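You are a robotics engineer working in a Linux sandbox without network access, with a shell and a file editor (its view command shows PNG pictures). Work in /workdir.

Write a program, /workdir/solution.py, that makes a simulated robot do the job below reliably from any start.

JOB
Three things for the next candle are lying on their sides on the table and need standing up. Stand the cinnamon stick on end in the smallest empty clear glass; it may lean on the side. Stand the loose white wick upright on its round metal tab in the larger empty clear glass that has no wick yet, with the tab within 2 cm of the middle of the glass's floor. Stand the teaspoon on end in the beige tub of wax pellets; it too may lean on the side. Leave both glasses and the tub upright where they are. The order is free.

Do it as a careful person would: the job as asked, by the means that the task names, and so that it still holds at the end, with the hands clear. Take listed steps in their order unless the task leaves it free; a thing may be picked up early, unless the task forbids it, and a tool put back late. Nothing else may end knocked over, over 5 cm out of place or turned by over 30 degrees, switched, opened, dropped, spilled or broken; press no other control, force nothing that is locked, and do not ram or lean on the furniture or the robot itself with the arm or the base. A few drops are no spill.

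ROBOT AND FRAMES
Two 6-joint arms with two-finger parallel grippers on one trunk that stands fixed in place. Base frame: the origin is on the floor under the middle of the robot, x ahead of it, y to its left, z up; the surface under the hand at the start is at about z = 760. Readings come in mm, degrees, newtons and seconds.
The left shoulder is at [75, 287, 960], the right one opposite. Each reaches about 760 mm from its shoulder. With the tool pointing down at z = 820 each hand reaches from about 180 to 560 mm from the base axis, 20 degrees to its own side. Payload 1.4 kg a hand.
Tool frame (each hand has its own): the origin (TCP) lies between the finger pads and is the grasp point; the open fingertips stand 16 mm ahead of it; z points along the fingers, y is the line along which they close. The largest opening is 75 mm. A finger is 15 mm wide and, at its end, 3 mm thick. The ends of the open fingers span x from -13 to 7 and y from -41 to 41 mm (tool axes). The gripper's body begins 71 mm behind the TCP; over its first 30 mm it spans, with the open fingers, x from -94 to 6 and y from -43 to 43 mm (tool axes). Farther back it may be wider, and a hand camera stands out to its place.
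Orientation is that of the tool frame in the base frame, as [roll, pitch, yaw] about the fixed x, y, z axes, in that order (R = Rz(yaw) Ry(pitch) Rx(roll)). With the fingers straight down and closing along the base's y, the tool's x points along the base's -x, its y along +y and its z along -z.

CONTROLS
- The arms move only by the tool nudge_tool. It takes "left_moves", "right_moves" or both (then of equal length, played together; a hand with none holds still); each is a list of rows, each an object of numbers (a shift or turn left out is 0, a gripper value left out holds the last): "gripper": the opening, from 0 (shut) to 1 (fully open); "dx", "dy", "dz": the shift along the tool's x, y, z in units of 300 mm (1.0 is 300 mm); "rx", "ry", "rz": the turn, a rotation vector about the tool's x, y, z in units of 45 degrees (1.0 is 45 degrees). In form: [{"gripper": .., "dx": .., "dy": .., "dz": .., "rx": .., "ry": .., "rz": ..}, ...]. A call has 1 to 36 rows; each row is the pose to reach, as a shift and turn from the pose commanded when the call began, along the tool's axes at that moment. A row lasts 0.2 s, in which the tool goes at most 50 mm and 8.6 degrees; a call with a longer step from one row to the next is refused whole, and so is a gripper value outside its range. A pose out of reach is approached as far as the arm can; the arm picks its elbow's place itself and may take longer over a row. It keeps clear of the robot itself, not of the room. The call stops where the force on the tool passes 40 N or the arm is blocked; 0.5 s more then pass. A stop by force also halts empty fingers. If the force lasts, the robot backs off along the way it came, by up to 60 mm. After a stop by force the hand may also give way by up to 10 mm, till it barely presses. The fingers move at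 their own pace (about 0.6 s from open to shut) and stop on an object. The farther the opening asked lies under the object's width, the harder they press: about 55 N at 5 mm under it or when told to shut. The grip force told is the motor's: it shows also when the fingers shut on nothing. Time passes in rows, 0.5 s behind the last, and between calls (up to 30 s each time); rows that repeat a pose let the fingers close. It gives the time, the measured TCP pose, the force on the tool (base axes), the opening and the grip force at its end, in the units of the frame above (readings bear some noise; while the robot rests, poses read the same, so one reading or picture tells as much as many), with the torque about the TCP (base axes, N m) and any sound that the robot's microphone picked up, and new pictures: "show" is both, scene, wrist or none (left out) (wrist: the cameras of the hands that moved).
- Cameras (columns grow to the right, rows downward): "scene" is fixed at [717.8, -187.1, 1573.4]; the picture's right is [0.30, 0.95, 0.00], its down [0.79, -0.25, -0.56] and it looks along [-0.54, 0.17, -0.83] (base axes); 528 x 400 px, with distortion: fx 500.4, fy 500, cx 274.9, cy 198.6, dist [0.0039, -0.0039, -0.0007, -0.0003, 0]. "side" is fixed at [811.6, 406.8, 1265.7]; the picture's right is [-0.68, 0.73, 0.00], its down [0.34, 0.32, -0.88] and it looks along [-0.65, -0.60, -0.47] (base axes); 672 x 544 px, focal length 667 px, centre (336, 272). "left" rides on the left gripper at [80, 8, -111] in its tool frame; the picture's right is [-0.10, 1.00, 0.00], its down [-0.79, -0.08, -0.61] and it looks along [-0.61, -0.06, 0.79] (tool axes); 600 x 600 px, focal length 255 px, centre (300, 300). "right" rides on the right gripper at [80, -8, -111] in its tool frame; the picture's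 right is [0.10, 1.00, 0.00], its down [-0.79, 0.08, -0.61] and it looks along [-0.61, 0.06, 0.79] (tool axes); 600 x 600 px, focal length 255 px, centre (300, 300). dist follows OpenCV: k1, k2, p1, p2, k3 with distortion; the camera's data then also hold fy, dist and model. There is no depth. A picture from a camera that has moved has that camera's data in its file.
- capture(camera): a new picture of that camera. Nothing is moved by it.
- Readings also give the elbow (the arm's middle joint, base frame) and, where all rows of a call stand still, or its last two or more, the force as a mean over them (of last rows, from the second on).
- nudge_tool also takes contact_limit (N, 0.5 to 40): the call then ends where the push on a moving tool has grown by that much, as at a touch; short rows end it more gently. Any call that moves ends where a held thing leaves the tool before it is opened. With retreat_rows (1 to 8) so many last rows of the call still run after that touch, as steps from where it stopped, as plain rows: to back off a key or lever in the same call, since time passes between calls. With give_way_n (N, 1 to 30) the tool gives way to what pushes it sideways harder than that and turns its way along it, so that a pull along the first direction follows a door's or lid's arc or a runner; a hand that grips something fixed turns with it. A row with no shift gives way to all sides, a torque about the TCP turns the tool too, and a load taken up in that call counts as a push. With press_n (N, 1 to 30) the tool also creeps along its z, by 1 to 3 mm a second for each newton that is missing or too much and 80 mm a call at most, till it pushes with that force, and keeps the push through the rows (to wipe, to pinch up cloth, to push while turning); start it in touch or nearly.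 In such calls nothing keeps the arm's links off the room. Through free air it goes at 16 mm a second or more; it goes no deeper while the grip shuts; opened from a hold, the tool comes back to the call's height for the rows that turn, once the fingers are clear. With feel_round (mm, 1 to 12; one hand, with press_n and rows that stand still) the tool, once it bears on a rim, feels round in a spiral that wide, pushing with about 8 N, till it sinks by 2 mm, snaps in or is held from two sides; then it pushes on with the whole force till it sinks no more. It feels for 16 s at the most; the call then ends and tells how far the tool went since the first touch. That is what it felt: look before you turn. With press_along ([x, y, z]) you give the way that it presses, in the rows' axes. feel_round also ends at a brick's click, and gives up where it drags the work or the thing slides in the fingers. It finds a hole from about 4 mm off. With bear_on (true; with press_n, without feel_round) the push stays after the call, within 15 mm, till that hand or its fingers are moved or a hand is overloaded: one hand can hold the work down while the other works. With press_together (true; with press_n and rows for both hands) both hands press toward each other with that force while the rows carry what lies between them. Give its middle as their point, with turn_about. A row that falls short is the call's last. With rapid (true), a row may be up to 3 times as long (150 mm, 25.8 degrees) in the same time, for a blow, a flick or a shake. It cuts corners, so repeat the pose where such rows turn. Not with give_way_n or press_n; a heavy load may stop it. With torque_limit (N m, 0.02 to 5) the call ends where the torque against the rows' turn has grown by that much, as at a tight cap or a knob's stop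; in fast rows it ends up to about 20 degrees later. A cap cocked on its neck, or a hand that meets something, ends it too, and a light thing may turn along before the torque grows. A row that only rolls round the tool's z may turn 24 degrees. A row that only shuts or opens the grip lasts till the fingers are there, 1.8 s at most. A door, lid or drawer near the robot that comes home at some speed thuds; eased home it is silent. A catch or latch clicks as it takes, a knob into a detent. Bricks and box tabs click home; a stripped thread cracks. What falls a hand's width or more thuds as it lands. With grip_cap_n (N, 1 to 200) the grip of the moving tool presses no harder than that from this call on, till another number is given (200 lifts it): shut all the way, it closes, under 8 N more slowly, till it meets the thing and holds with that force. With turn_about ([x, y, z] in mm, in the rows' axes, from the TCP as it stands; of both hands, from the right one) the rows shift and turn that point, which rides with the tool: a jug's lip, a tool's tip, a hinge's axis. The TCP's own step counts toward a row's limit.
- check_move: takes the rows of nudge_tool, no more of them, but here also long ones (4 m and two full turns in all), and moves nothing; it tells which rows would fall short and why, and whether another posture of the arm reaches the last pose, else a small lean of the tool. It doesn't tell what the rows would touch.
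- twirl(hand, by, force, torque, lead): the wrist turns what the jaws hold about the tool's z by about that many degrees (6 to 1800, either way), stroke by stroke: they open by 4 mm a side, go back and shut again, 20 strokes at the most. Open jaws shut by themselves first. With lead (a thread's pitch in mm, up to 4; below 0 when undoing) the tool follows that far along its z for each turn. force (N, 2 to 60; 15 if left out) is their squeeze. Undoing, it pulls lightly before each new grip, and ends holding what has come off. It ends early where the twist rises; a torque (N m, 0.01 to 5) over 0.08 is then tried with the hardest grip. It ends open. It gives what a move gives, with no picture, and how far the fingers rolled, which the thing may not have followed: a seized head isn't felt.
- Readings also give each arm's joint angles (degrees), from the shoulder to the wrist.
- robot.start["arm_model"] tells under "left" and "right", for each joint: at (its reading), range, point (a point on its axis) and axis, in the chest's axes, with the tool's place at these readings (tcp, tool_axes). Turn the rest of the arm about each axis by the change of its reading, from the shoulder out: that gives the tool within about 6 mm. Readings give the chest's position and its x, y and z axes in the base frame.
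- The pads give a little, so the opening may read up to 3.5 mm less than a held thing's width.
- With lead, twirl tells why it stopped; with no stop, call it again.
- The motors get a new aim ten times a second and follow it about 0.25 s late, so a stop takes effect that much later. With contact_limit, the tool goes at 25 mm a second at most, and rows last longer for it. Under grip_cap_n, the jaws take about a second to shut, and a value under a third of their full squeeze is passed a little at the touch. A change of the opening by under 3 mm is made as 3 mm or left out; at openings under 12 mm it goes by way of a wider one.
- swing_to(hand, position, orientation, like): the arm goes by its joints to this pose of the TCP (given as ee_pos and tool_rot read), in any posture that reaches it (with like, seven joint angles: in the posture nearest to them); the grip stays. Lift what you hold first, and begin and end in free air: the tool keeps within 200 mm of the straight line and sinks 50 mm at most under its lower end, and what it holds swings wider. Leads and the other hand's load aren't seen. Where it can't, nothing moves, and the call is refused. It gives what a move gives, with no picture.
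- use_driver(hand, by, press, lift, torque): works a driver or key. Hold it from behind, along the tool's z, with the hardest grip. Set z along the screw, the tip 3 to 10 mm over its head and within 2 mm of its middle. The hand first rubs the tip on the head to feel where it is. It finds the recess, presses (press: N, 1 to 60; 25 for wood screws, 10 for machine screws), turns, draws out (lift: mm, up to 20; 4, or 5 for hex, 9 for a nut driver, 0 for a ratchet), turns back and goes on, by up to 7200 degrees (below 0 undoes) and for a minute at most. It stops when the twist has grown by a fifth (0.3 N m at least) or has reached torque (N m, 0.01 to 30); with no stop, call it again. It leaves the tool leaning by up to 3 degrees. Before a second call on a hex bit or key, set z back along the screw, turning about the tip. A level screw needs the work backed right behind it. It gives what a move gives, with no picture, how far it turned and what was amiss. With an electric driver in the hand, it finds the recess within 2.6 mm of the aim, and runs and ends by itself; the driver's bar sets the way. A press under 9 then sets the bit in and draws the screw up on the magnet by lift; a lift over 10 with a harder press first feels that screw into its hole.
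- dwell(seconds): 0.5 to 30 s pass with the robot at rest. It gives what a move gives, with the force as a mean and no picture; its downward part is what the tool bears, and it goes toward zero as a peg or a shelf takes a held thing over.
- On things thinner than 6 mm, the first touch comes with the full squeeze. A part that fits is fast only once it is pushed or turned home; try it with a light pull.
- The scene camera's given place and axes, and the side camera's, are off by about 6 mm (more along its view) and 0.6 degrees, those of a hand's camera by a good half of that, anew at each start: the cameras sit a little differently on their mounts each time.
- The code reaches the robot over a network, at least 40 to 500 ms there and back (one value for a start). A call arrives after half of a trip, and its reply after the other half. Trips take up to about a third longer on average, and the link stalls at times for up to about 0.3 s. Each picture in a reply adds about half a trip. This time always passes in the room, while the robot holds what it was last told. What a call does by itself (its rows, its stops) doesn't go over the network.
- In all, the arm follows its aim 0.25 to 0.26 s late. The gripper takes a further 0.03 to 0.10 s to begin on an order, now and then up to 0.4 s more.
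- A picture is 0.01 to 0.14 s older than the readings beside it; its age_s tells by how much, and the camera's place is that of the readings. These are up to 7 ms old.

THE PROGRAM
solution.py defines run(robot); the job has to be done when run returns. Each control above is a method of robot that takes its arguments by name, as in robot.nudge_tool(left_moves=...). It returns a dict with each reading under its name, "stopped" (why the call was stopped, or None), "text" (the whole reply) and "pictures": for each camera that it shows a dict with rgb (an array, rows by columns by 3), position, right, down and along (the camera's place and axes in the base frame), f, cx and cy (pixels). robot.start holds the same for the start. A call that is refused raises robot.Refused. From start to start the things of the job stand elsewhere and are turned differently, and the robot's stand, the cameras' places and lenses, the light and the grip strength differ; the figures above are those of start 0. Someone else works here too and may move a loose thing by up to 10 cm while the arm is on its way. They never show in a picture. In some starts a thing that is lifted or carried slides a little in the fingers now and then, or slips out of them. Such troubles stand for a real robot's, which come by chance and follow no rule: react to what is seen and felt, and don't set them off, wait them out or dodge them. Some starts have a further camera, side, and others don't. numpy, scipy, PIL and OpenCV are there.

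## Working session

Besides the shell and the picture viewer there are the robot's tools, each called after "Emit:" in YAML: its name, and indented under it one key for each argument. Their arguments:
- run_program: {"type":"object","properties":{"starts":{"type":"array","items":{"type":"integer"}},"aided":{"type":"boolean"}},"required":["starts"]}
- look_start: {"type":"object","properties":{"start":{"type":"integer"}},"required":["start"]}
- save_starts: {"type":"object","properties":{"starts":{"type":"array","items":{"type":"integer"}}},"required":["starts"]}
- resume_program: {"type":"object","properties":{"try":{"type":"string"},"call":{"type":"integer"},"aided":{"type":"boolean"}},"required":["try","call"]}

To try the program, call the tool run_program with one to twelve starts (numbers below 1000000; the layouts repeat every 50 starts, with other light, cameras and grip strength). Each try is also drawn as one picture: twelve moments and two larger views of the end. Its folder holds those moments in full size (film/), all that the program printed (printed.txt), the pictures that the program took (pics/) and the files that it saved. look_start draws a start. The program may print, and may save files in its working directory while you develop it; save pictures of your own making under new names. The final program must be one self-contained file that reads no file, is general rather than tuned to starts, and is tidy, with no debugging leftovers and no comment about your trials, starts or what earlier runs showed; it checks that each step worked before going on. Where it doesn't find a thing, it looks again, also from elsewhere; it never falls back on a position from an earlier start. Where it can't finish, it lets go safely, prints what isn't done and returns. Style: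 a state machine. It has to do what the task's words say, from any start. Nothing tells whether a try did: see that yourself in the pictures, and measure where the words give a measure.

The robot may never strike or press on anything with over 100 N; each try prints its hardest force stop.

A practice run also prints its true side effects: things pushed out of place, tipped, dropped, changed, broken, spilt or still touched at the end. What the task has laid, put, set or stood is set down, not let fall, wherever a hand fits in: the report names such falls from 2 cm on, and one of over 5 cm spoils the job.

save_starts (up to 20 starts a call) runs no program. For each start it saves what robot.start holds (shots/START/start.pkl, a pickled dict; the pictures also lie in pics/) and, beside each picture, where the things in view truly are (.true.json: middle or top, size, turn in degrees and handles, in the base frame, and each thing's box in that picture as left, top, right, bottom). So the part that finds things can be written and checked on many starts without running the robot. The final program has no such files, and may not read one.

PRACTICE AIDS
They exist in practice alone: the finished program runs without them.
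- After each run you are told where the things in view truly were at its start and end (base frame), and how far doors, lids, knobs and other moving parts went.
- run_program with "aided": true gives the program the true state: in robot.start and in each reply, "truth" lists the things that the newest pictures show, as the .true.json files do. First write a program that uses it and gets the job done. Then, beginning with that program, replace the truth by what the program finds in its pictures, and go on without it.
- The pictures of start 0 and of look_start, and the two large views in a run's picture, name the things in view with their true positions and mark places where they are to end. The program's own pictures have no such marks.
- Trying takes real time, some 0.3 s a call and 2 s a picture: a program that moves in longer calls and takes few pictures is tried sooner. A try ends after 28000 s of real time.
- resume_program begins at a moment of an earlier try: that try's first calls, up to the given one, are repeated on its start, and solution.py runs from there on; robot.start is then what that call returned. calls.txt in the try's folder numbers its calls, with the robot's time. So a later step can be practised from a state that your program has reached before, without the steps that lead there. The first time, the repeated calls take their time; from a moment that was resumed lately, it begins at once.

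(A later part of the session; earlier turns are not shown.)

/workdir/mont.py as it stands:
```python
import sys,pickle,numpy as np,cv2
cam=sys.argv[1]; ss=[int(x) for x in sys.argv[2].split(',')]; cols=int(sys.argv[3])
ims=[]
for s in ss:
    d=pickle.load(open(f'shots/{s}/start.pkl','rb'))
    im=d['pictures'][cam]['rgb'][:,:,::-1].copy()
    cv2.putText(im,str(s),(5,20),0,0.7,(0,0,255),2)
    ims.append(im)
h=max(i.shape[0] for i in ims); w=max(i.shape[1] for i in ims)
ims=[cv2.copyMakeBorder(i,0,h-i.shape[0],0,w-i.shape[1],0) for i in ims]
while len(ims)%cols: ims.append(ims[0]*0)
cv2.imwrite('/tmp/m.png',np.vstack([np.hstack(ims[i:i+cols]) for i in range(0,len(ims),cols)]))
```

View /tmp/m.png

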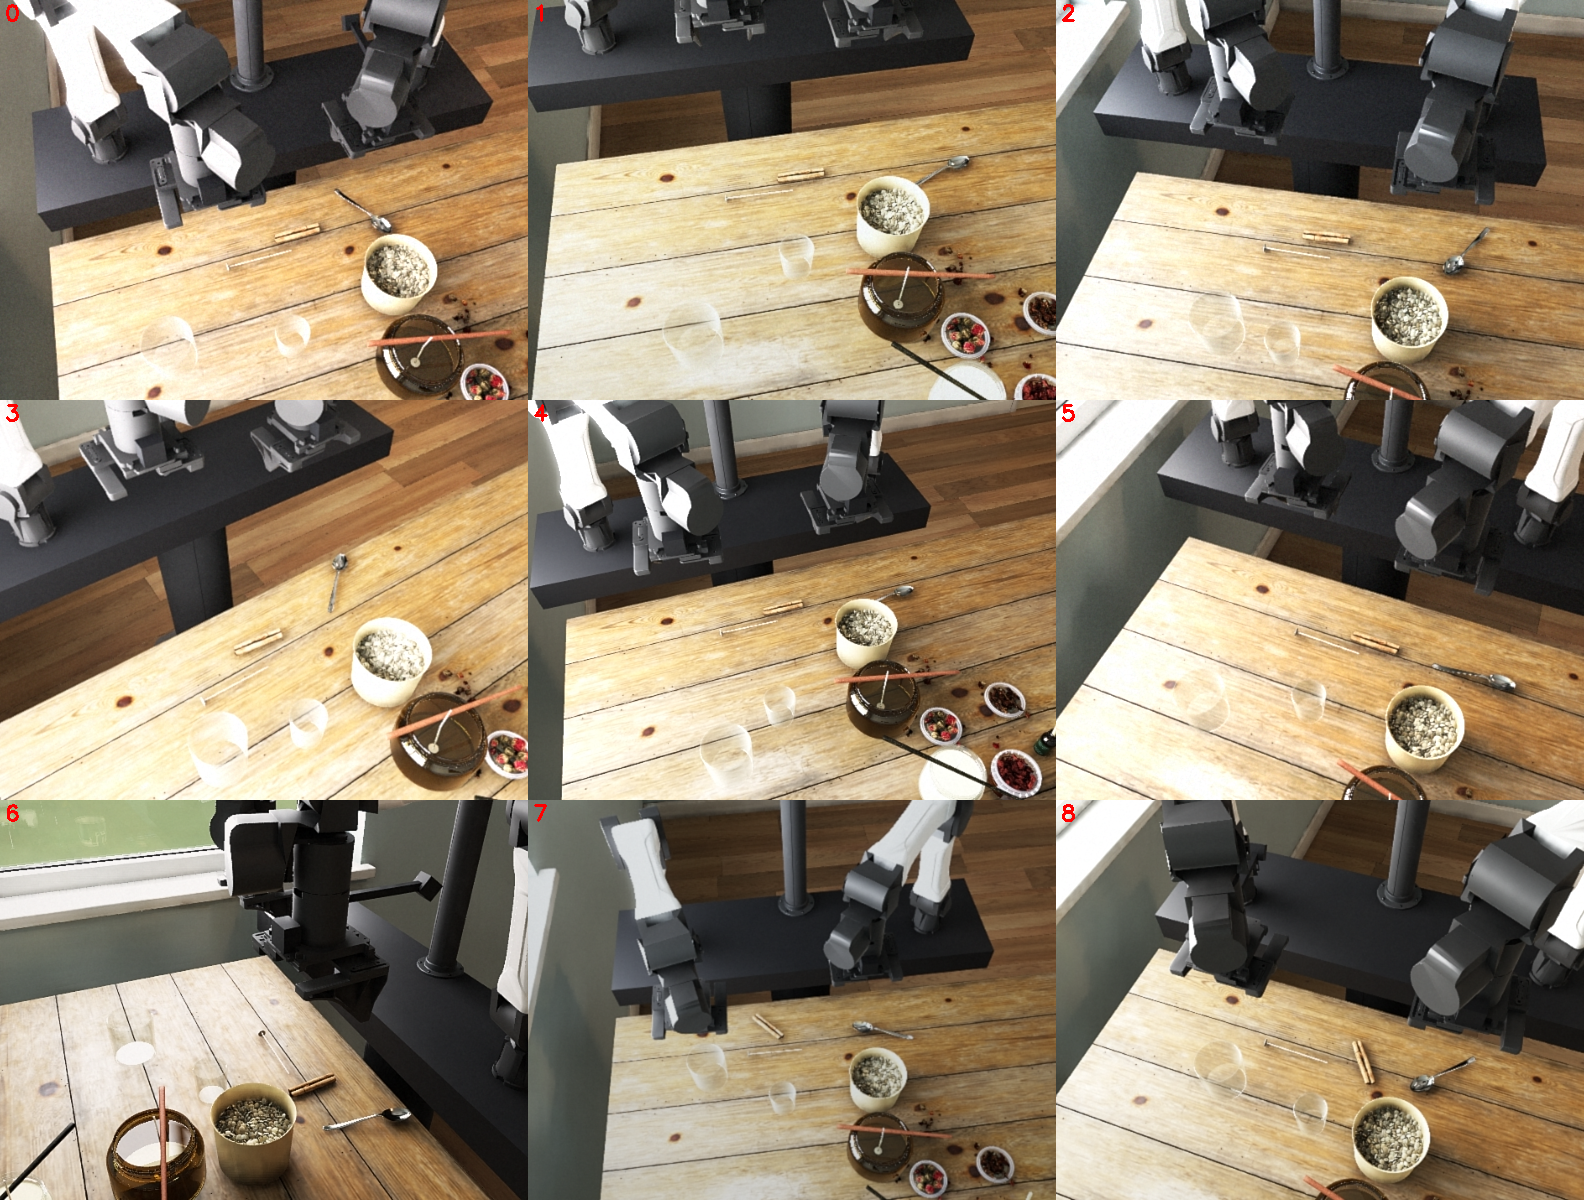

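```bash
cd /workdir; python3 mont.py right 1,2,3,4,5,6 3; cp /tmp/m.png /tmp/m1.png; python3 mont.py side 1,2,3,4,5,6 3; cp /tmp/m.png /tmp/m2.png; python3 - <<'E'
import json,glob,pickle,os
names={}
for s in sorted(int(x) for x in os.listdir('shots')):
    for f in glob.glob(f'shots/{s}/pics/*.true.json'):
        for t in json.load(open(f))['things']:
            if 'centre' in t: names.setdefault(t['name'],set()).add(tuple(t.get('size',[])))
for n,v in names.items(): print(n,list(v)[:5],len(v))
for s in range(0,60,3):
    d=pickle.load(open(f'shots/{s}/start.pkl','rb'))
    p=d['pictures']
    print(s,d['left_ee_pos'],d['right_ee_pos'],d['left_tool_rot'],d['chest position'],p['scene']['position'],p['scene']['f'],p['scene']['rgb'].shape,p['side']['position'],p['side']['f'],p['left']['f'],p['left']['rgb'].shape, p['left'].get('dist'))
E
```

```text
cinnamon stick [(84.0, 19.0, 9.0)] 1
tabbed wick [(14.0, 14.0, 120.0)] 1
teaspoon [(140.0, 29.0, 14.0)] 1
wax pellet tub [(114.0, 114.0, 88.0)] 1
spare jar [(78.0, 78.0, 82.0)] 1
votive glass [(54.0, 54.0, 62.0)] 1
rosewood chopstick [(215.0, 8.0, 8.0)] 1
rose petal [(17.0, 10.0, 5.0), (10.0, 5.0, 4.0), (11.0, 10.0, 4.0), (16.0, 16.0, 6.0), (14.0, 16.0, 7.0)] 10
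amber candle jar [(124.0, 123.0, 113.0)] 1
rose bud [(24.0, 14.0, 12.0), (22.0, 12.0, 11.0), (23.0, 10.0, 9.0), (22.0, 12.0, 10.0), (24.0, 14.0, 13.0)] 5
right table drawer [()] 1
rose petal lid [(71.0, 70.0, 7.0)] 1
0 [256.3, 90.6, 998.7] [292.1, -159.9, 997.9] [-179.6, -0.2, 179.7] [0.1, 0.1, 960.1] [ 717.8 -187.1 1573.4] 500.4 (400, 528, 3) [ 811.6  406.8 1265.7] 666.7 254.6 (600, 600, 3) None
3 [264.9, 72.7, 999.0] [238.1, -139.5, 1033.9] [-179.7, 0.7, 179.9] [0.0, 0.1, 959.9] [ 849.9 -325.2 1490.2] 521.8 (400, 528, 3) [ 898.8  474.7 1245.1] 703.5 254.6 (600, 600, 3) None
6 [319.5, 231.7, 1018.1] [268.0, -46.9, 999.0] [-179.7, 0.1, -180.0] [-0.0, 0.1, 960.1] [ 609.9  663.9 1331. ] 508.0 (400, 528, 3) [-139.4  680.  1139.4] 747.3 254.6 (600, 600, 3) None
9 [292.8, 157.4, 998.8] [303.2, -138.5, 998.3] [-179.5, -0.1, 179.8] [0.0, 0.2, 959.7] [ 957.8  -11.3 1528.1] 483.8 (400, 528, 3) [  29.8 1092.1 1291.9] 747.3 254.6 (600, 600, 3) None
12 [248.9, 110.3, 1032.3] [308.3, -125.3, 998.8] [-179.6, -0.1, 179.8] [-0.2, 0.1, 960.0] [ 676.7 -185.3 1536.3] 463.6 (400, 528, 3) [-124.2 1095.8 1120.8] 747.3 254.6 (600, 600, 3) None
15 [324.7, 221.7, 998.4] [264.1, -58.0, 998.7] [-179.3, -0.1, 179.8] [-0.1, -0.0, 960.0] [ 638.9 -371.2 1560.6] 496.5 (400, 528, 3) [-199.  1011.6 1370.3] 747.3 254.6 (600, 600, 3) None
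18 [308.8, 127.8, 998.7] [261.9, -79.5, 1025.5] [179.9, 0.4, 179.8] [-0.1, 0.1, 959.8] [ 847.8 -241.7 1519.1] 472.8 (400, 528, 3) [  -8.8  788.  1067.3] 747.3 254.6 (600, 600, 3) None
21 [257.2, 93.8, 998.7] [308.2, -119.7, 998.0] [179.9, 0.4, 179.8] [0.1, 0.1, 959.8] [ 997.9 -183.  1396.7] 549.6 (400, 528, 3) [  62.6  777.  1137.5] 732.7 254.6 (600, 600, 3) None
24 [294.1, 155.7, 998.7] [265.2, -64.4, 998.1] [-179.5, 0.0, 179.8] [-0.0, -0.1, 959.9] [ 926.5 -146.  1517.3] 521.3 (400, 528, 3) [ -15.6  735.7 1090.7] 747.3 254.6 (600, 600, 3) None
27 [284.4, 177.6, 997.7] [269.9, -38.9, 998.8] [179.8, 0.3, -180.0] [-0.1, -0.1, 960.1] [ 873.2  120.7 1549.6] 536.8 (400, 528, 3) [-457.1 1276.9 1525.6] 747.3 254.6 (600, 600, 3) None
30 [291.7, 159.7, 998.7] [262.5, -76.6, 998.9] [-179.5, 0.0, 179.8] [-0.1, 0.1, 959.9] [ 736.8  508.8 1399. ] 502.1 (400, 528, 3) [ 670.7 -488.4 1241.8] 747.3 254.6 (600, 600, 3) None
33 [319.6, 231.4, 998.5] [261.2, -81.4, 998.4] [179.9, 0.1, 179.9] [-0.1, -0.0, 960.0] [ 786.7  -83.2 1569.6] 522.3 (400, 528, 3) [-310.2 1040.9 1227.8] 747.3 254.6 (600, 600, 3) None
36 [285.1, 172.6, 998.4] [310.4, -118.6, 998.6] [-180.0, -0.3, 180.0] [0.2, -0.0, 960.1] [ 833.7  -64.4 1476.2] 543.0 (400, 528, 3) [ 161.2  784.9 1128.1] 747.3 254.6 (600, 600, 3) None
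39 [328.0, 220.4, 998.6] [256.1, -94.2, 997.7] [179.7, 0.0, -180.0] [-0.0, -0.1, 959.9] [ 754.4 -111.4 1591.8] 540.8 (400, 528, 3) [ -67.8 1159.5 1170.2] 747.3 254.6 (600, 600, 3) None
42 [303.1, 137.3, 998.8] [300.0, -144.1, 998.5] [-179.5, 0.0, 179.8] [-0.1, -0.0, 960.1] [ 789.3 -119.6 1506. ] 499.9 (400, 528, 3) [ -56.4  621.7 1236.3] 747.3 254.6 (600, 600, 3) None
45 [299.2, 147.3, 1025.6] [258.8, -88.6, 999.1] [-179.7, -0.2, 180.0] [-0.2, 0.1, 960.1] [ 641.2 -406.4 1562.5] 476.0 (400, 528, 3) [ 838.5  546.2 1282.6] 693.6 254.6 (600, 600, 3) None
48 [299.7, 150.0, 997.8] [295.0, -153.4, 1028.2] [179.6, 0.2, 179.9] [0.1, 0.3, 960.1] [ 810.9  246.4 1586.8] 549.6 (400, 528, 3) [-174.9 1005.4 1374.8] 747.3 254.6 (600, 600, 3) None
51 [300.5, 144.4, 998.4] [306.5, -124.3, 998.6] [-179.9, 0.1, 179.8] [0.1, -0.0, 960.0] [ 579.9 -478.5 1577.5] 522.6 (400, 528, 3) [-213.  1089.9 1218.3] 747.3 254.6 (600, 600, 3) None
54 [300.0, 144.2, 999.0] [310.7, -118.5, 998.3] [-179.4, 0.0, 179.9] [0.0, -0.1, 960.0] [ 859.3  -73.4 1579.6] 456.7 (400, 528, 3) [ 348.2  920.3 1082.5] 747.3 254.6 (600, 600, 3) None
57 [266.8, 63.5, 998.9] [281.9, -179.6, 998.6] [-179.9, 0.5, 179.9] [-0.1, 0.0, 960.0] [ 643.5 -419.  1450.2] 530.3 (400, 528, 3) [  38.7  725.9 1089.5] 747.3 254.6 (600, 600, 3) None
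```

View /tmp/m1.png

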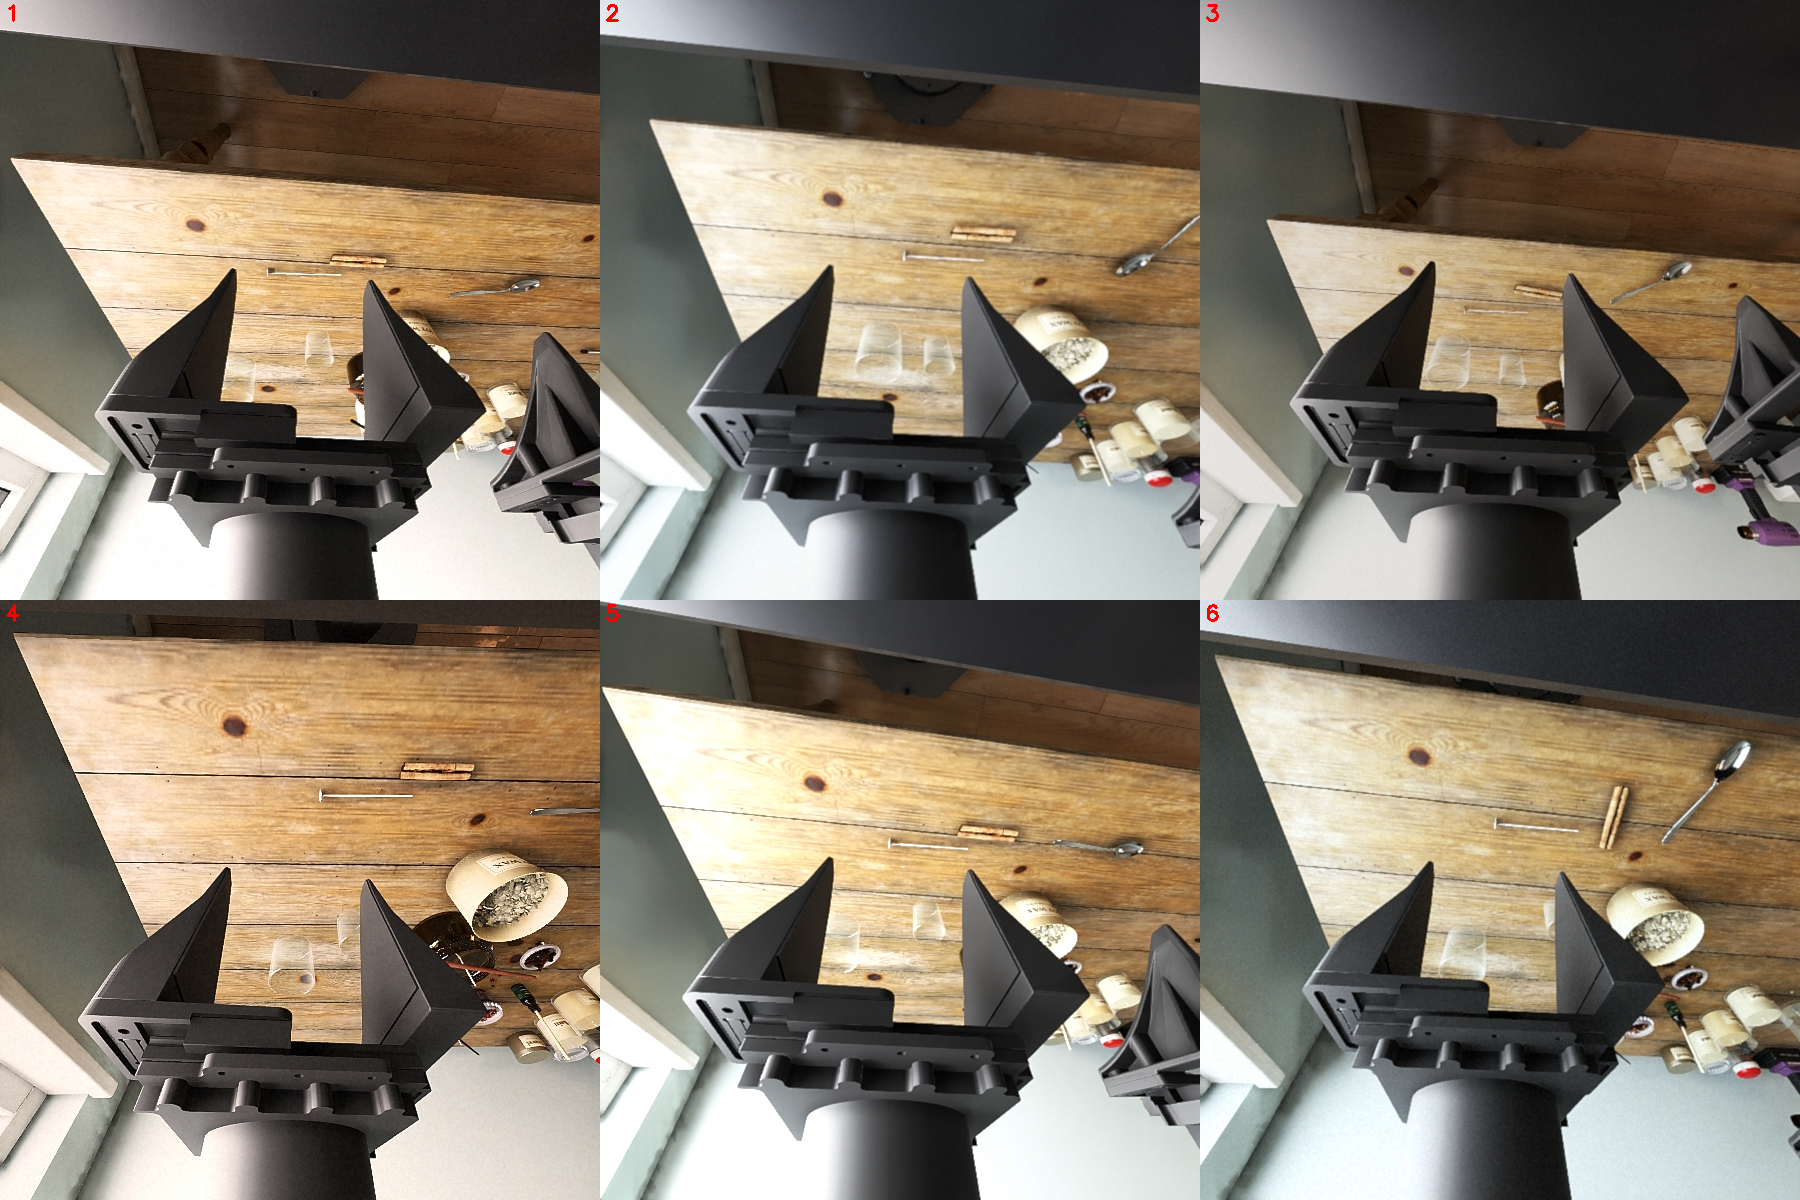

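View /tmp/m2.png

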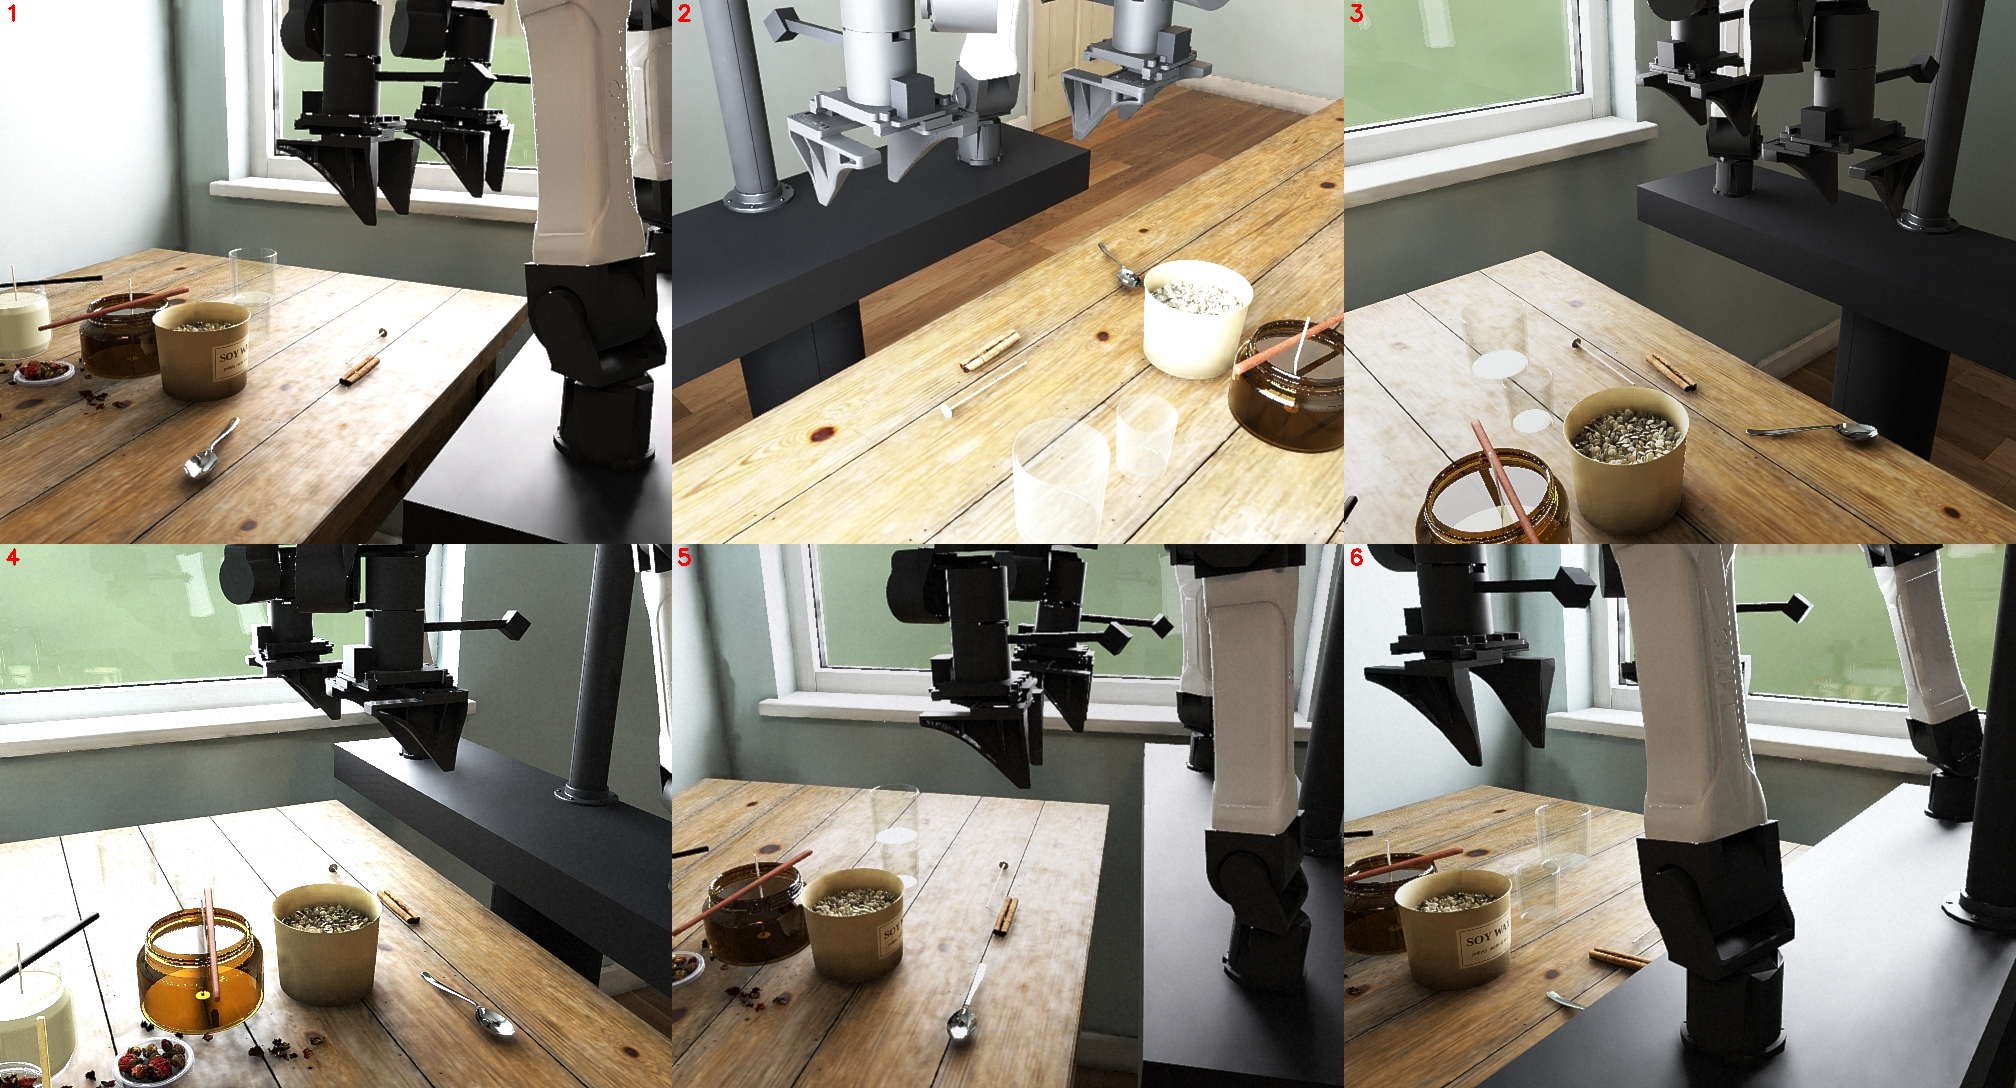

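```bash
cd /workdir; python3 - <<'E'
import pickle,numpy as np
from scipy.spatial.transform import Rotation as Rot
np.set_printoptions(precision=3,suppress=True,linewidth=150)
for s in (0,7,33):
  d=pickle.load(open(f'shots/{s}/start.pkl','rb'))
  for h in ('left','right'):
    m=d['arm_model'][h]
    at=np.radians(m['at']);P=np.array(m['point']);A=np.array(m['axis']);t=np.array(m['tcp']);R=np.array(m['tool_axes']).T
    # back to zero
    zero=np.radians([0,0,0,90,0,90,0])
    for i in (0,1,3,4,5,6):
        r=Rot.from_rotvec(A[i]/np.linalg.norm(A[i])*(zero[i]-at[i])).as_matrix()
        P[i+1:]=(P[i+1:]-P[i])@r.T+P[i];A[i+1:]=A[i+1:]@r.T;t=r@(t-P[i])+P[i];R=r@R
    if s==0: print(h);print(np.hstack([P,A]))
    print(t,R.ravel())
E
python3 -c "import torch" ; python3 -c "import numba"; python3 -c "import matplotlib"; python3 -c "import sklearn"; which gcc; pip list 2>/dev/null | head -30
```

```text
left
[[ 60.    300.    -40.9     0.      0.     -1.   ]
 [ 79.99  299.971   0.     -0.      1.      0.   ]
 [ 79.99  299.971   0.      0.      0.      0.   ]
 [ 79.991 299.977 264.005  -0.      1.     -0.   ]
 [325.017 299.919 323.974  -0.      1.     -0.   ]
 [398.972 300.033 363.438   0.      0.      1.   ]
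 [434.318 300.034 323.952  -1.      0.      0.   ]]
[565.293 300.    279.961] [-0.  0.  1.  0.  1. -0. -1.  0. -0.]
right
[[  60.    -300.     -40.9      0.       0.       1.   ]
 [  79.946 -299.982   -0.      -0.       1.       0.   ]
 [  79.946 -299.982   -0.       0.       0.       0.   ]
 [  79.981 -299.944  263.997   -0.       1.      -0.   ]
 [ 324.996 -299.905  323.991   -0.       1.      -0.   ]
 [ 398.948 -299.954  363.481    0.       0.      -1.   ]
 [ 434.297 -299.978  323.946    1.       0.       0.   ]]
[ 565.245 -299.884  279.981] [ 0. -0.  1.  0.  1.  0. -1.  0.  0.]
[565.338 299.983 279.956] [-0. -0.  1. -0.  1.  0. -1. -0. -0.]
[ 565.259 -299.995  279.92 ] [-0. -0.  1. -0.  1.  0. -1. -0. -0.]
[565.388 299.95  279.954] [-0.  0.  1.  0.  1. -0. -1.  0. -0.]
[ 565.233 -299.921  279.987] [-0.  0.  1.  0.  1. -0. -1. -0. -0.]Traceback (most recent call last):
  File "<string>", line 1, in <module>
    import torch
ModuleNotFoundError: No module named 'torch'
Traceback (most recent call last):
  File "<string>", line 1, in <module>
    import numba
ModuleNotFoundError: No module named 'numba'
Traceback (most recent call last):
  File "<string>", line 1, in <module>
    import matplotlib
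ModuleNotFoundError: No module named 'matplotlib'
Traceback (most recent call last):
  File "<string>", line 1, in <module>
    import sklearn
ModuleNotFoundError: No module named 'sklearn'
which: no gcc in (/usr/local/sbin:/usr/local/bin:/usr/sbin:/usr/bin:/sbin:/bin)
```

```bash
mkdir -p /workdir/dev; cd /workdir; cat > dev/kin0.py <<'E'
import numpy as np
from scipy.spatial.transform import Rotation as Rot
def rx(a): c,s=np.cos(a),np.sin(a); return np.array([[1,0,0],[0,c,-s],[0,s,c]])
def ry(a): c,s=np.cos(a),np.sin(a); return np.array([[c,0,s],[0,1,0],[-s,0,c]])
def rz(a): c,s=np.cos(a),np.sin(a); return np.array([[c,-s,0],[s,c,0],[0,0,1]])
R0=np.array([[0,0,1.],[0,1,0],[-1,0,0]])
SIDE={'left':1,'right':-1}
def canon(h,q):
    s=SIDE[h]; q=np.array(q,float)
    return np.radians([-s*q[0],q[1],q[3]-90,q[4],s*(q[5]-90),-s*q[6]])
def uncanon(h,a):
    s=SIDE[h]; a=np.degrees(a)
    return [-s*a[0],a[1],0,a[2]+90,a[3],s*a[4]+90,-s*a[5]]
def fk(h,a):
    p=np.array([60,300.*SIDE[h],960]);R=rz(a[0]);p=p+R@[20,0,0]
    R=R@ry(a[1]);p=p+R@[0,0,264]
    R=R@ry(a[2]);p=p+R@[245,0,60]
    R=R@ry(a[3]);p=p+R@[74,0,0]
    R=R@rz(a[4])@rx(a[5])
    return p+R@[166.3,0,-44],R@R0
LO=np.radians([-148,-88,-88,-88,-88,-118]);HI=np.radians([148,118,85,88,88,118])
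def ik(h,p,R):
    W=p-R@[44,0,166.3]-[60,300.*SIDE[h],960]
    a1=np.arctan2(W[1],W[0]);r=np.hypot(W[0],W[1])-20
    M=rz(-a1)@R@R0.T
    a5=np.arcsin(np.clip(M[1,0],-1,1));ph=np.arctan2(-M[2,0],M[0,0])
    N=rz(-a5)@ry(-ph)@M;a6=np.arctan2(N[2,1],N[1,1])
    u=r-74*np.cos(ph);v=W[2]+74*np.sin(ph)
    L1,L2=264,np.hypot(245,60);D=np.hypot(u,v)
    if D>=L1+L2-1 or D<20:return None
    a2=np.arctan2(u,v)-np.arccos((L1*L1+D*D-L2*L2)/(2*L1*D))
    e=np.pi-np.arccos((L1*L1+L2*L2-D*D)/(2*L1*L2));a3=e-np.arctan2(245,60)
    a4=(ph-a2-a3+np.pi)%(2*np.pi)-np.pi
    return np.array([a1,a2,a3,a4,a5,a6])
def ok(a,m=3): return a is not None and np.all(a>LO+np.radians(m)) and np.all(a<HI-np.radians(m))
def rpy(r): return Rot.from_euler('xyz',r,degrees=True).as_matrix()
def torpy(R): return Rot.from_matrix(R).as_euler('xyz',degrees=True)
DOWN=np.diag([-1.,1,-1])
E
python3 - <<'E'
import sys;sys.path.insert(0,'dev')
from kin0 import *
import pickle
np.set_printoptions(precision=2,suppress=True)
for s in (0,5):
  d=pickle.load(open(f'shots/{s}/start.pkl','rb'))
  for h in SIDE:
    a=canon(h,d[h+'_joint angles']);p,R=fk(h,a);print(p,d[h+'_ee_pos'],torpy(R),d[h+'_tool_rot'],np.degrees(ik(h,p,R)-a))
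    c=d['pictures'][h];R=rpy(d[h+'_tool_rot']);print(R.T@(c['position']-d[h+'_ee_pos']),R.T@c['right'],R.T@c['along'])
E
cat > dev/explore1.py <<'E'
import pickle,os,time
def run(robot):
    print(os.getcwd(),os.listdir('.'),os.path.exists('/workdir/dev'),os.cpu_count())
    log=[('start',robot.start)]
    st={'last':robot.start}
    cmd={h:(np.array(robot.start[h+'_ee_pos']),rpy(robot.start[h+'_tool_rot'])) for h in SIDE}
    def goto(h,p,R,grip=None,show='wrist'):
        p0,Ra=cmd[h];a0=ik(h,p0,Ra);a1=ik(h,p,R)
        n=int(np.ceil(max(np.linalg.norm(p-p0)/30,np.degrees(np.abs(a1-a0).max())/4,Rot.from_matrix(Ra.T@R).magnitude()*57.3/6,2)))
        n=min(n,34);rows=[]
        for t in list(np.linspace(0,1,n+1)[1:])+[1,1]:
            pp,RR=fk(h,a0+(a1-a0)*t)
            d=Ra.T@(pp-p0)/300;r=Rot.from_matrix(Ra.T@RR).as_rotvec(degrees=True)/45
            row=dict(zip(['dx','dy','dz','rx','ry','rz'],map(float,[*d,*r])))
            if grip is not None: row['gripper']=grip
            rows.append(row)
        r=robot.nudge_tool(**{h+'_moves':rows,'show':show});cmd[h]=(p,R)
        pm=np.array(r[h+'_ee_pos']);Rm=rpy(r[h+'_tool_rot'])
        print(h,p.round(),'err',(pm-p).round(1),Rot.from_matrix(Rm@R.T).as_rotvec(degrees=True).round(2),'dq',np.degrees(canon(h,r[h+'_joint angles'])-a1).round(2),r[h+'_wrist_force'],r['stopped'])
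        log.append((h,r));return r
    rng=np.random.default_rng(1)
    park={h:(np.array([270,SIDE[h]*380.,1050]),DOWN) for h in SIDE}
    for h in SIDE: goto(h,*park[h])
    r=robot.capture(camera='scene');print(r.keys());print(r['text']);log.append(('scene',r))
    for h in SIDE:
        s=SIDE[h]
        k=0
        while k<16:
            p=np.array([rng.uniform(280,560),s*rng.uniform(-60,250),rng.uniform(950,1020)])
            R=rz(np.radians(rng.uniform(-90,90)))@DOWN@ry(np.radians(rng.uniform(-35,35)))@rx(np.radians(rng.uniform(-15,15)))
            if not ok(ik(h,p,R),5):continue
            k+=1
            r=goto(h,p,R,grip=[0,0,0.3,1][k%4],show='both' if k%4==0 else 'wrist')
        print(r['text'])
        goto(h,*park[h])
    pickle.dump(log,open('log.pkl','wb'))
E
cat dev/kin0.py dev/explore1.py > solution.py
```

```text
[256.12  90.7  998.85] [256.3, 90.6, 998.7] [-179.63   -0.18  179.7 ] [-179.6, -0.2, 179.7] [ 0.  0.  0. -0. -0. -0.]
[  80.53    7.6  -111.48] [-0.1  1.   0. ] [-0.61 -0.06  0.79]
[ 292.11 -159.63  998.02] [292.1, -159.9, 997.9] [ 179.73   -0.13 -179.9 ] [179.8, -0.2, -179.9] [ 0. -0.  0.  0.  0.  0.]
[  81.1    -7.67 -110.95] [0.1 1.  0. ] [-0.61  0.06  0.79]
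[288.06 170.45 998.4 ] [288.2, 170.5, 998.5] [-179.97    0.54  179.8 ] [-180.0, 0.6, 179.8] [-0. -0.  0. -0. -0.  0.]
[  80.27    8.02 -111.45] [-0.1  1.   0. ] [-0.61 -0.06  0.79]
[262.9  -70.7  997.48] [263.2, -70.6, 997.6] [-179.23   -0.24 -179.8 ] [-179.3, -0.2, -179.9] [ 0.  0. -0. -0. -0. -0.]
[  80.4    -8.72 -111.02] [0.1 1.  0. ] [-0.61  0.06  0.79]
```

Emit:
run_program:
  starts: [0]
  aided: true

```text
start 0: the program ran to its end; ended at 142 s after 37 calls; force stops 0; side effects: none; picture: runs/004_start0/film.png
truly, at the start (base frame, mm): cinnamon stick middle [280.0, -10.0, 765.0], turned -90.0 degrees; votive glass top [472.0, -84.0, 767.0], turned -112.0 degrees; tabbed wick middle [310.0, -90.0, 765.0], turned -90.0 degrees; middle of the spare jar's floor top [437.0, -268.0, 767.0], turned 5.0 degrees; teaspoon middle [270.0, 124.0, 767.0], turned 25.0 degrees; wax pellet tub middle [430.0, 110.0, 804.0], turned -90.0 degrees; spare jar middle [437.0, -268.0, 801.0], turned 5.0 degrees; votive glass middle [472.0, -84.0, 791.0], turned -112.0 degrees; rosewood chopstick middle [552.0, 116.0, 843.0], turned 77.0 degrees; rose petal middle [479.0, 204.0, 763.0], turned 8.0 degrees; rose petal middle [494.0, 218.0, 763.0], turned 6.0 degrees; rose petal middle [512.0, 199.0, 763.0], turned 11.0 degrees; amber candle jar middle [559.0, 93.0, 817.0], turned -90.0 degrees; rose petal middle [521.0, 205.0, 763.0], turned -80.0 degrees; rose petal middle [537.0, 198.0, 763.0], turned -57.0 degrees; rose bud middle [601.0, 175.0, 765.0], turned -79.0 degrees
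truly, at the end (base frame, mm): cinnamon stick middle [280.0, -10.0, 765.0], turned -90.0 degrees; votive glass top [472.0, -84.0, 767.0], turned -112.0 degrees; tabbed wick middle [310.0, -90.0, 765.0], turned -90.0 degrees; middle of the spare jar's floor top [437.0, -268.0, 767.0], turned 5.0 degrees; teaspoon middle [270.0, 124.0, 767.0], turned 25.0 degrees; wax tub top [430.0, 110.0, 764.0], turned -90.0 degrees; spare jar middle [437.0, -268.0, 801.0], turned 5.0 degrees; rose petal middle [494.0, 218.0, 763.0], turned 6.0 degrees; rose petal middle [479.0, 204.0, 763.0], turned 8.0 degrees; rose petal middle [574.0, 291.0, 763.0], turned -102.0 degrees; rose petal middle [512.0, 199.0, 763.0], turned 11.0 degrees; star anise middle [594.0, 309.0, 765.0], turned -102.0 degrees; rose petal middle [521.0, 205.0, 763.0], turned -80.0 degrees; star anise middle [609.0, 332.0, 767.0], turned -73.0 degrees; star anise middle [607.0, 318.0, 765.0], turned -106.0 degrees; star anise middle [604.0, 293.0, 768.0], turned -59.0 degrees
.38  0.15] dq [  2.79  12.55 -13.93   2.41  -0.26   2.75] [3.4, 1.0, 0.7] None
right [335. -88. 977.] err [ 22.7  50.6 -17.4] [-0.66  0.16 -0.08] dq [ 4.84 10.91 -9.54 -1.39 -2.05  4.47] [3.8, 3.5, 1.1] None
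right [ 392.  -49. 1018.] err [ 20.4  50.4 -12.9] [ 0.23 -1.08  0.52] dq [  4.9    9.35 -10.28  -0.71  -1.43   4.26] [-4.1, -2.3, -2.1] None
right [309. -62. 960.] err [ 25.1  48.6 -12.5] [ 0.09 -0.85 -0.47] dq [  3.53  11.03 -14.16   1.52  -0.48   4.11] [-6.8, -4.4, -2.0] None
right [ 327. -224.  961.] err [ 22.8  52.7 -16.4] [ 0.21  0.25 -0.22] dq [ 7.81  8.35 -5.38 -4.27 -1.05  8.16] [3.7, 2.2, 0.9] None
right [ 435. -227.  950.] err [ 20.8  50.9 -12.4] [-0.23 -0.84  0.62] dq [ 6.99  4.99 -5.33 -2.15  0.2   6.54] [-4.7, 1.1, -0.6] None
right [304. -37. 968.] err [ 23.8  49.  -17.6] [-0.24  0.27 -0.3 ] dq [  2.78  12.42 -14.23   1.39  -0.43   3.1 ] [2.2, 1.6, 0.3] None
right [ 371. -233. 1018.] err [ 23.   50.5 -16.8] [-0.22  0.17 -0.03] dq [ 9.1   5.05 -1.02 -8.75 -2.86  9.96] [3.5, 1.1, 0.9] None
right [ 330. -195.  971.] err [ 22.4  48.3 -14.4] [ 0.37 -0.52  0.4 ] dq [ 6.6   7.56 -5.42 -3.78 -0.83  6.22] [-3.2, -2.4, -1.0] None
right [ 309. -102. 1010.] err [ 23.5  49.3 -16.2] [-0.28  0.4   0.38] dq [ 3.3  11.84 -7.7  -2.53 -1.28  2.78] [2.1, 2.1, 1.0] None
right [413. -32. 991.] err [ 19.6  50.8 -11.1] [ 0.41 -0.71  0.92] dq [  3.01  17.82 -28.35  10.66  -0.52   2.25] [-3.8, -2.3, -1.4] None
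right [ 504. -216. 1018.] err [ 23.   48.9 -21.7] [-0.52  0.65 -0.42] dq [  5.82  10.04 -11.66   2.43  -2.6    5.78] [0.2, 1.3, 0.2] None
clock: 138.5
left_ee_pos: [387.1, 373.8, 1047.1]
left_tool_rot: [173.5, 10.4, 163.7]
left_wrist_force: [0.8, 0.6, 1.2]
left_mean force: [1.1, -0.01, 0.12]
left_moment: [-0.04, -0.07, 0.01]
left_width: 0.0
left_grasp_force: 37.2
left_joint angles: [-8.8, 13.5, 0.0, 73.4, 80.9, 91.5, -24.7]
left_elbow: [141.0, 313.0, 1216.9]
right_ee_pos: [526.8, -167.3, 996.8]
right_tool_rot: [169.1, 17.0, 156.0]
right_wrist_force: [0.2, 1.3, 0.2]
right_mean force: [3.8, 0.91, 0.73]
right_moment: [-0.02, -0.02, -0.07]
right_width: 0.0
right_grasp_force: 38.3
right_joint angles: [13.3, 42.0, 0.0, 43.5, 74.5, 91.4, 35.5]
right_elbow: [251.1, -254.9, 1155.9]
right joints allow a turn about the tool's z of: [80.0, -160.0]
chest position: [0.1, 0.1, 960.1]
chest axes: [[1.0, 0.0, 0.0], [0.0, 1.0, 0.0], [0.0, 0.0, 1.0]]
right [ 270. -380. 1050.] err [ 24.9  50.1 -15.6] [-0.1 -0.3 -0.2] dq [11.38  1.96  1.62 -3.88 -0.1  11.58] [3.6, 0.4, 1.9] None
```

```bash
cd /workdir; ls runs/004_start0 runs/004_start0/pics | head -30; cut -c1-200 runs/004_start0/printed.txt | head -50; head -c 900 runs/004_start0/calls.txt
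```

```text
runs/004_start0:
calls.txt
film
film.png
log.pkl
pics
printed.txt
solution.py

runs/004_start0/pics:
000_left.json
000_left.png
000_right.json
000_right.png
000_scene.json
000_scene.png
000_side.json
000_side.png
001_left.json
001_left.png
002_right.json
002_right.png
004_scene.json
004_scene.png
005_left.json
005_left.png
007_left.json
007_left.png
009_left.json
009_left.png
/workdir/runs/004_start0 ['.link', 'solution.py', 'printed.txt', 'pics'] True 2
left [ 270.  380. 1050.] err [ 30.9 -80.2 -19.2] [0.1 0.5 0.1] dq [-17.58   3.56   0.82  -3.98   0.1  -17.68] [1.0, -1.0, -1.9] None
right [ 270. -380. 1050.] err [ 24.2  50.3 -18.4] [-0.3  0.4 -0.2] dq [11.58  2.26  2.02 -3.98 -0.3  11.78] [1.1, 0.5, -0.5] None
dict_keys(['stopped', 'text', 'taken', 'truth', 'pictures'])
taken
left [423. 235. 960.] err [ 26.1 -80.4 -11.4] [-0.84 -0.36 -0.17] dq [ -9.98  11.67 -15.14   5.07  -1.25 -10.08] [-5.0, 3.2, -1.0] None
left [372. 184. 971.] err [ 29.  -80.3 -17.9] [0.14 0.4  0.31] dq [ -9.78  15.04 -13.35   0.61   3.85  -9.55] [3.3, -1.6, 1.2] None
left [424. -24. 994.] err [ 22.6 -29.5  -4.7] [  4.13 -10.79 -13.86] dq [ -3.68  16.26 -30.36   8.85   6.75  12.33] [-1.7, 2.3, 0.6] None
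left [321. 194. 998.] err [ 76.2 -15.   -8.6] [  3.88  -8.93 -14.32] dq [  1.45   8.01  -2.47 -18.15   1.09  18.21] [2.1, -2.5, 0.8] None
left [ 334.  -35. 1010.] err [ 21.   -7.9 -27.2] [  4.28 -10.2  -14.01] dq [ -1.83   8.57 -10.56   1.68   8.53  13.91] [-4.6, 3.5, -2.1] None
left [310. 136. 977.] err [ 66.3  -9.8 -18.5] [  4.28  -8.91 -13.78] dq [ -2.14  11.77 -14.42  -3.14   8.18  11.1 ] [4.1, -1.9, 1.6] None
left [311.   3. 970.] err [ 36.3  -4.1 -31.1] [  4.2   -8.97 -13.86] dq [ -0.52   3.05   3.2  -10.12   5.82  15.32] [2.9, -2.8, 1.0] None
left [473.  95. 955.] err [ 51.4 -45.8   9.5] [  3.93  -9.7  -14.41] dq [ -3.87  10.39 -17.88  -3.71   4.86  13.58] [-6.3, 5.1, -2.1] None
left [333.  62. 966.] err [ 51.4  -7.9 -21.7] [  5.02  -9.39 -14.43] dq [  1.69   6.06  -0.79 -13.54   4.71  18.64] [2.8, -2.9, 1.2] None
left [382. 176. 952.] err [ 75.4 -26.6   1.9] [  4.33 -10.09 -13.82] dq [ -3.03  10.1  -13.72  -5.11   5.18  12.36] [-3.6, 1.7, -1.2] None
left [301. 238. 988.] err [92.3 -9.4 -9.9] [  4.61  -9.81 -14.53] dq [ -3.67  13.78 -13.94  -8.89   4.35  11.34] [4.9, -0.6, 1.5] None
left [289.  -2. 997.] err [ 31.7   1.2 -33.5] [  4.66  -8.87 -14.03] dq [  1.75   0.65   8.78 -16.65   1.92  19.32] [2.0, -1.9, 1.2] None
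left [293.  -6. 963.] err [ 36.1   2.5 -28.6] [  4.29 -10.14 -13.76] dq [ 0.03  4.14 -0.16 -7.38  6.42 15.94] [-2.0, 2.2, -1.3] None
left [313.  52. 957.] err [ 49.1  -3.9 -22.2] [  3.77  -9.53 -14.18] dq [  0.48   1.57   4.12 -15.99   8.05  16.73] [0.1, 1.4, 0.7] None
left [400. 152. 961.] err [ 68.6 -30.5  -2.4] [  4.68  -9.14 -13.69] dq [ -0.14   8.9   -4.67 -14.86  -1.11  16.84] [1.7, -3.1, 1.1] None
left [457. 131. 952.] err [ 60.3 -41.8  10.8] [  5.48 -12.4  -16.37] dq [ -6.17  24.42 -49.07  17.62   6.69  11.84] [-2.1, -0.4, 1.7] None
clock: 67.8
left_ee_pos: [517.2, 89.3, 963.0]
left_tool_rot: [-162.2, -7.6, -142.4]
left_wrist_force: [-2.1, -0.4, 1.7]
left_moment: [0.04, 0.0, 0.03]
left_width: 0.0
left_grasp_force: 37.9
left_joint angles: [15.4, 59.6, 0.0, 22.3, 87.9, 73.4, 55.6]
left_elbow: [299.0, 234.1, 1093.1]
left hand out of reach, approached as far as the arm can: row 16 (row 16: joint 4 at its end (1 is at the shoulder); short by 4.0 mm and 3.0 degrees)
right_ee_pos: [293.9, -330.0, 1032.7]
right_tool_rot: [-179.8, -0.1, 179.7]
right_wrist_force: [1.5, 0.4, 0.2]
right_moment: [-0.01, -0.01, -0.02]
right_width: 74.9
right_grasp_force: 0.1
right_joint angles: [-6.1, 2.7, 0.0, 89.8, 87.6, 90.2, -5.8]
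right_elbow: [91.9, -303.1, 1224.0]
left joints allow a turn about the tool's z of: [0.0, -60.0]
chest position: [0.1, 0.1, 960.1]
chest axes: [[1.0, 0.0, 0.0], [0.0, 1.0, 0.0], [0.0, 0.0, 1.0]]
left [ 270.  380. 1050.] err [117.7  -6.3  -3.6] [  4.87 -11.22 -15.56] dq [ -8.68  13.06 -14.58 -10.58   1.4    7.12] [-1.2, -1.2, -1.1] None
right [ 461. -234.  974.] err [ 19.9  47.8 -13.3] [-0.29  0.02 -0.45] dq [ 6.64  4.74 -3.55 -4.58 -2.4   7.56] [-4.5, -1.2, -2.1] None
right [ 358. -111.  989.] err [ 24.1  48.4 -12.1] [ 0.47 -0.61  0.13] dq [  3.91  11.39 -14.61   2.77  -0.22   3.76] [-5.1, -3.1, -3.6] None
right [ 340. -181.  969.] err [ 23.   50.5 -17.7] [-0.45  0.03 -0.08] dq [  5.11  10.85 -11.25   0.37   0.06   5.29] [1.5, 1.1, -0.3] None
right [329. -90. 976.] err [ 23.2  46.1 -12.9] [-0.21 -0.51  0.24] dq [  4.06  10.4  -12.6    1.    -0.64   3.88] [-4.9, -3.8, -1.5] None
right [325. -77. 981.] err [ 22.1  47.2 -18.9] [-0.42  0.38  0.15] dq [  2.79  12.55 -13.93   2.41  -0.26   2.75] [3.4, 1.0, 0.7] None
right [335. -88. 977.] err [ 22.7  50.6 -17.4] [-0.66  0.16 -0.08] dq [ 4.84 10.91 -9.54 -1.39 -2.05  4.47] [3.8, 3.5, 1.1] None
right [ 392.  -49. 1018.] err [ 20.4  50.4 -12.9] [ 0.23 -1.08  0.52] dq [  4.9    9.35 -10.28  -0.71  -1.43   4.26] [-4.1, -2.3, -2.1] None
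1 2.8 s nudge_tool
2 5.5 s nudge_tool
3 5.7 s capture
4 12.3 s nudge_tool
5 17.4 s nudge_tool
6 20.9 s nudge_tool
7 25.2 s nudge_tool
8 28.7 s nudge_tool
9 31.9 s nudge_tool
10 35.6 s nudge_tool
11 38.1 s nudge_tool
12 42.8 s nudge_tool
13 48.3 s nudge_tool
14 51.6 s nudge_tool
15 55.3 s nudge_tool
16 57.6 s nudge_tool
17 59.8 s nudge_tool
18 63.9 s nudge_tool
19 67.8 s nudge_tool
20 73.3 s nudge_tool
21 76.4 s nudge_tool
22 81.3 s nudge_tool
23 86.3 s nudge_tool
24 90.2 s nudge_tool
25 92.5 s nudge_tool
26 94.6 s nudge_tool
27 99.7 s nudge_tool
28 104.0 s nudge_tool
29 108.1 s nudge_tool
30 113.8 s nudge_tool
31 118.5 s nudge_tool
32 123.3 s nudge_tool
33 128.1 s nudge_tool
34 131.9 s nudge_tool
35 135.6 s nudge_tool
36 138.5 s nudge_tool
37 142.0 s nudge_tool
```

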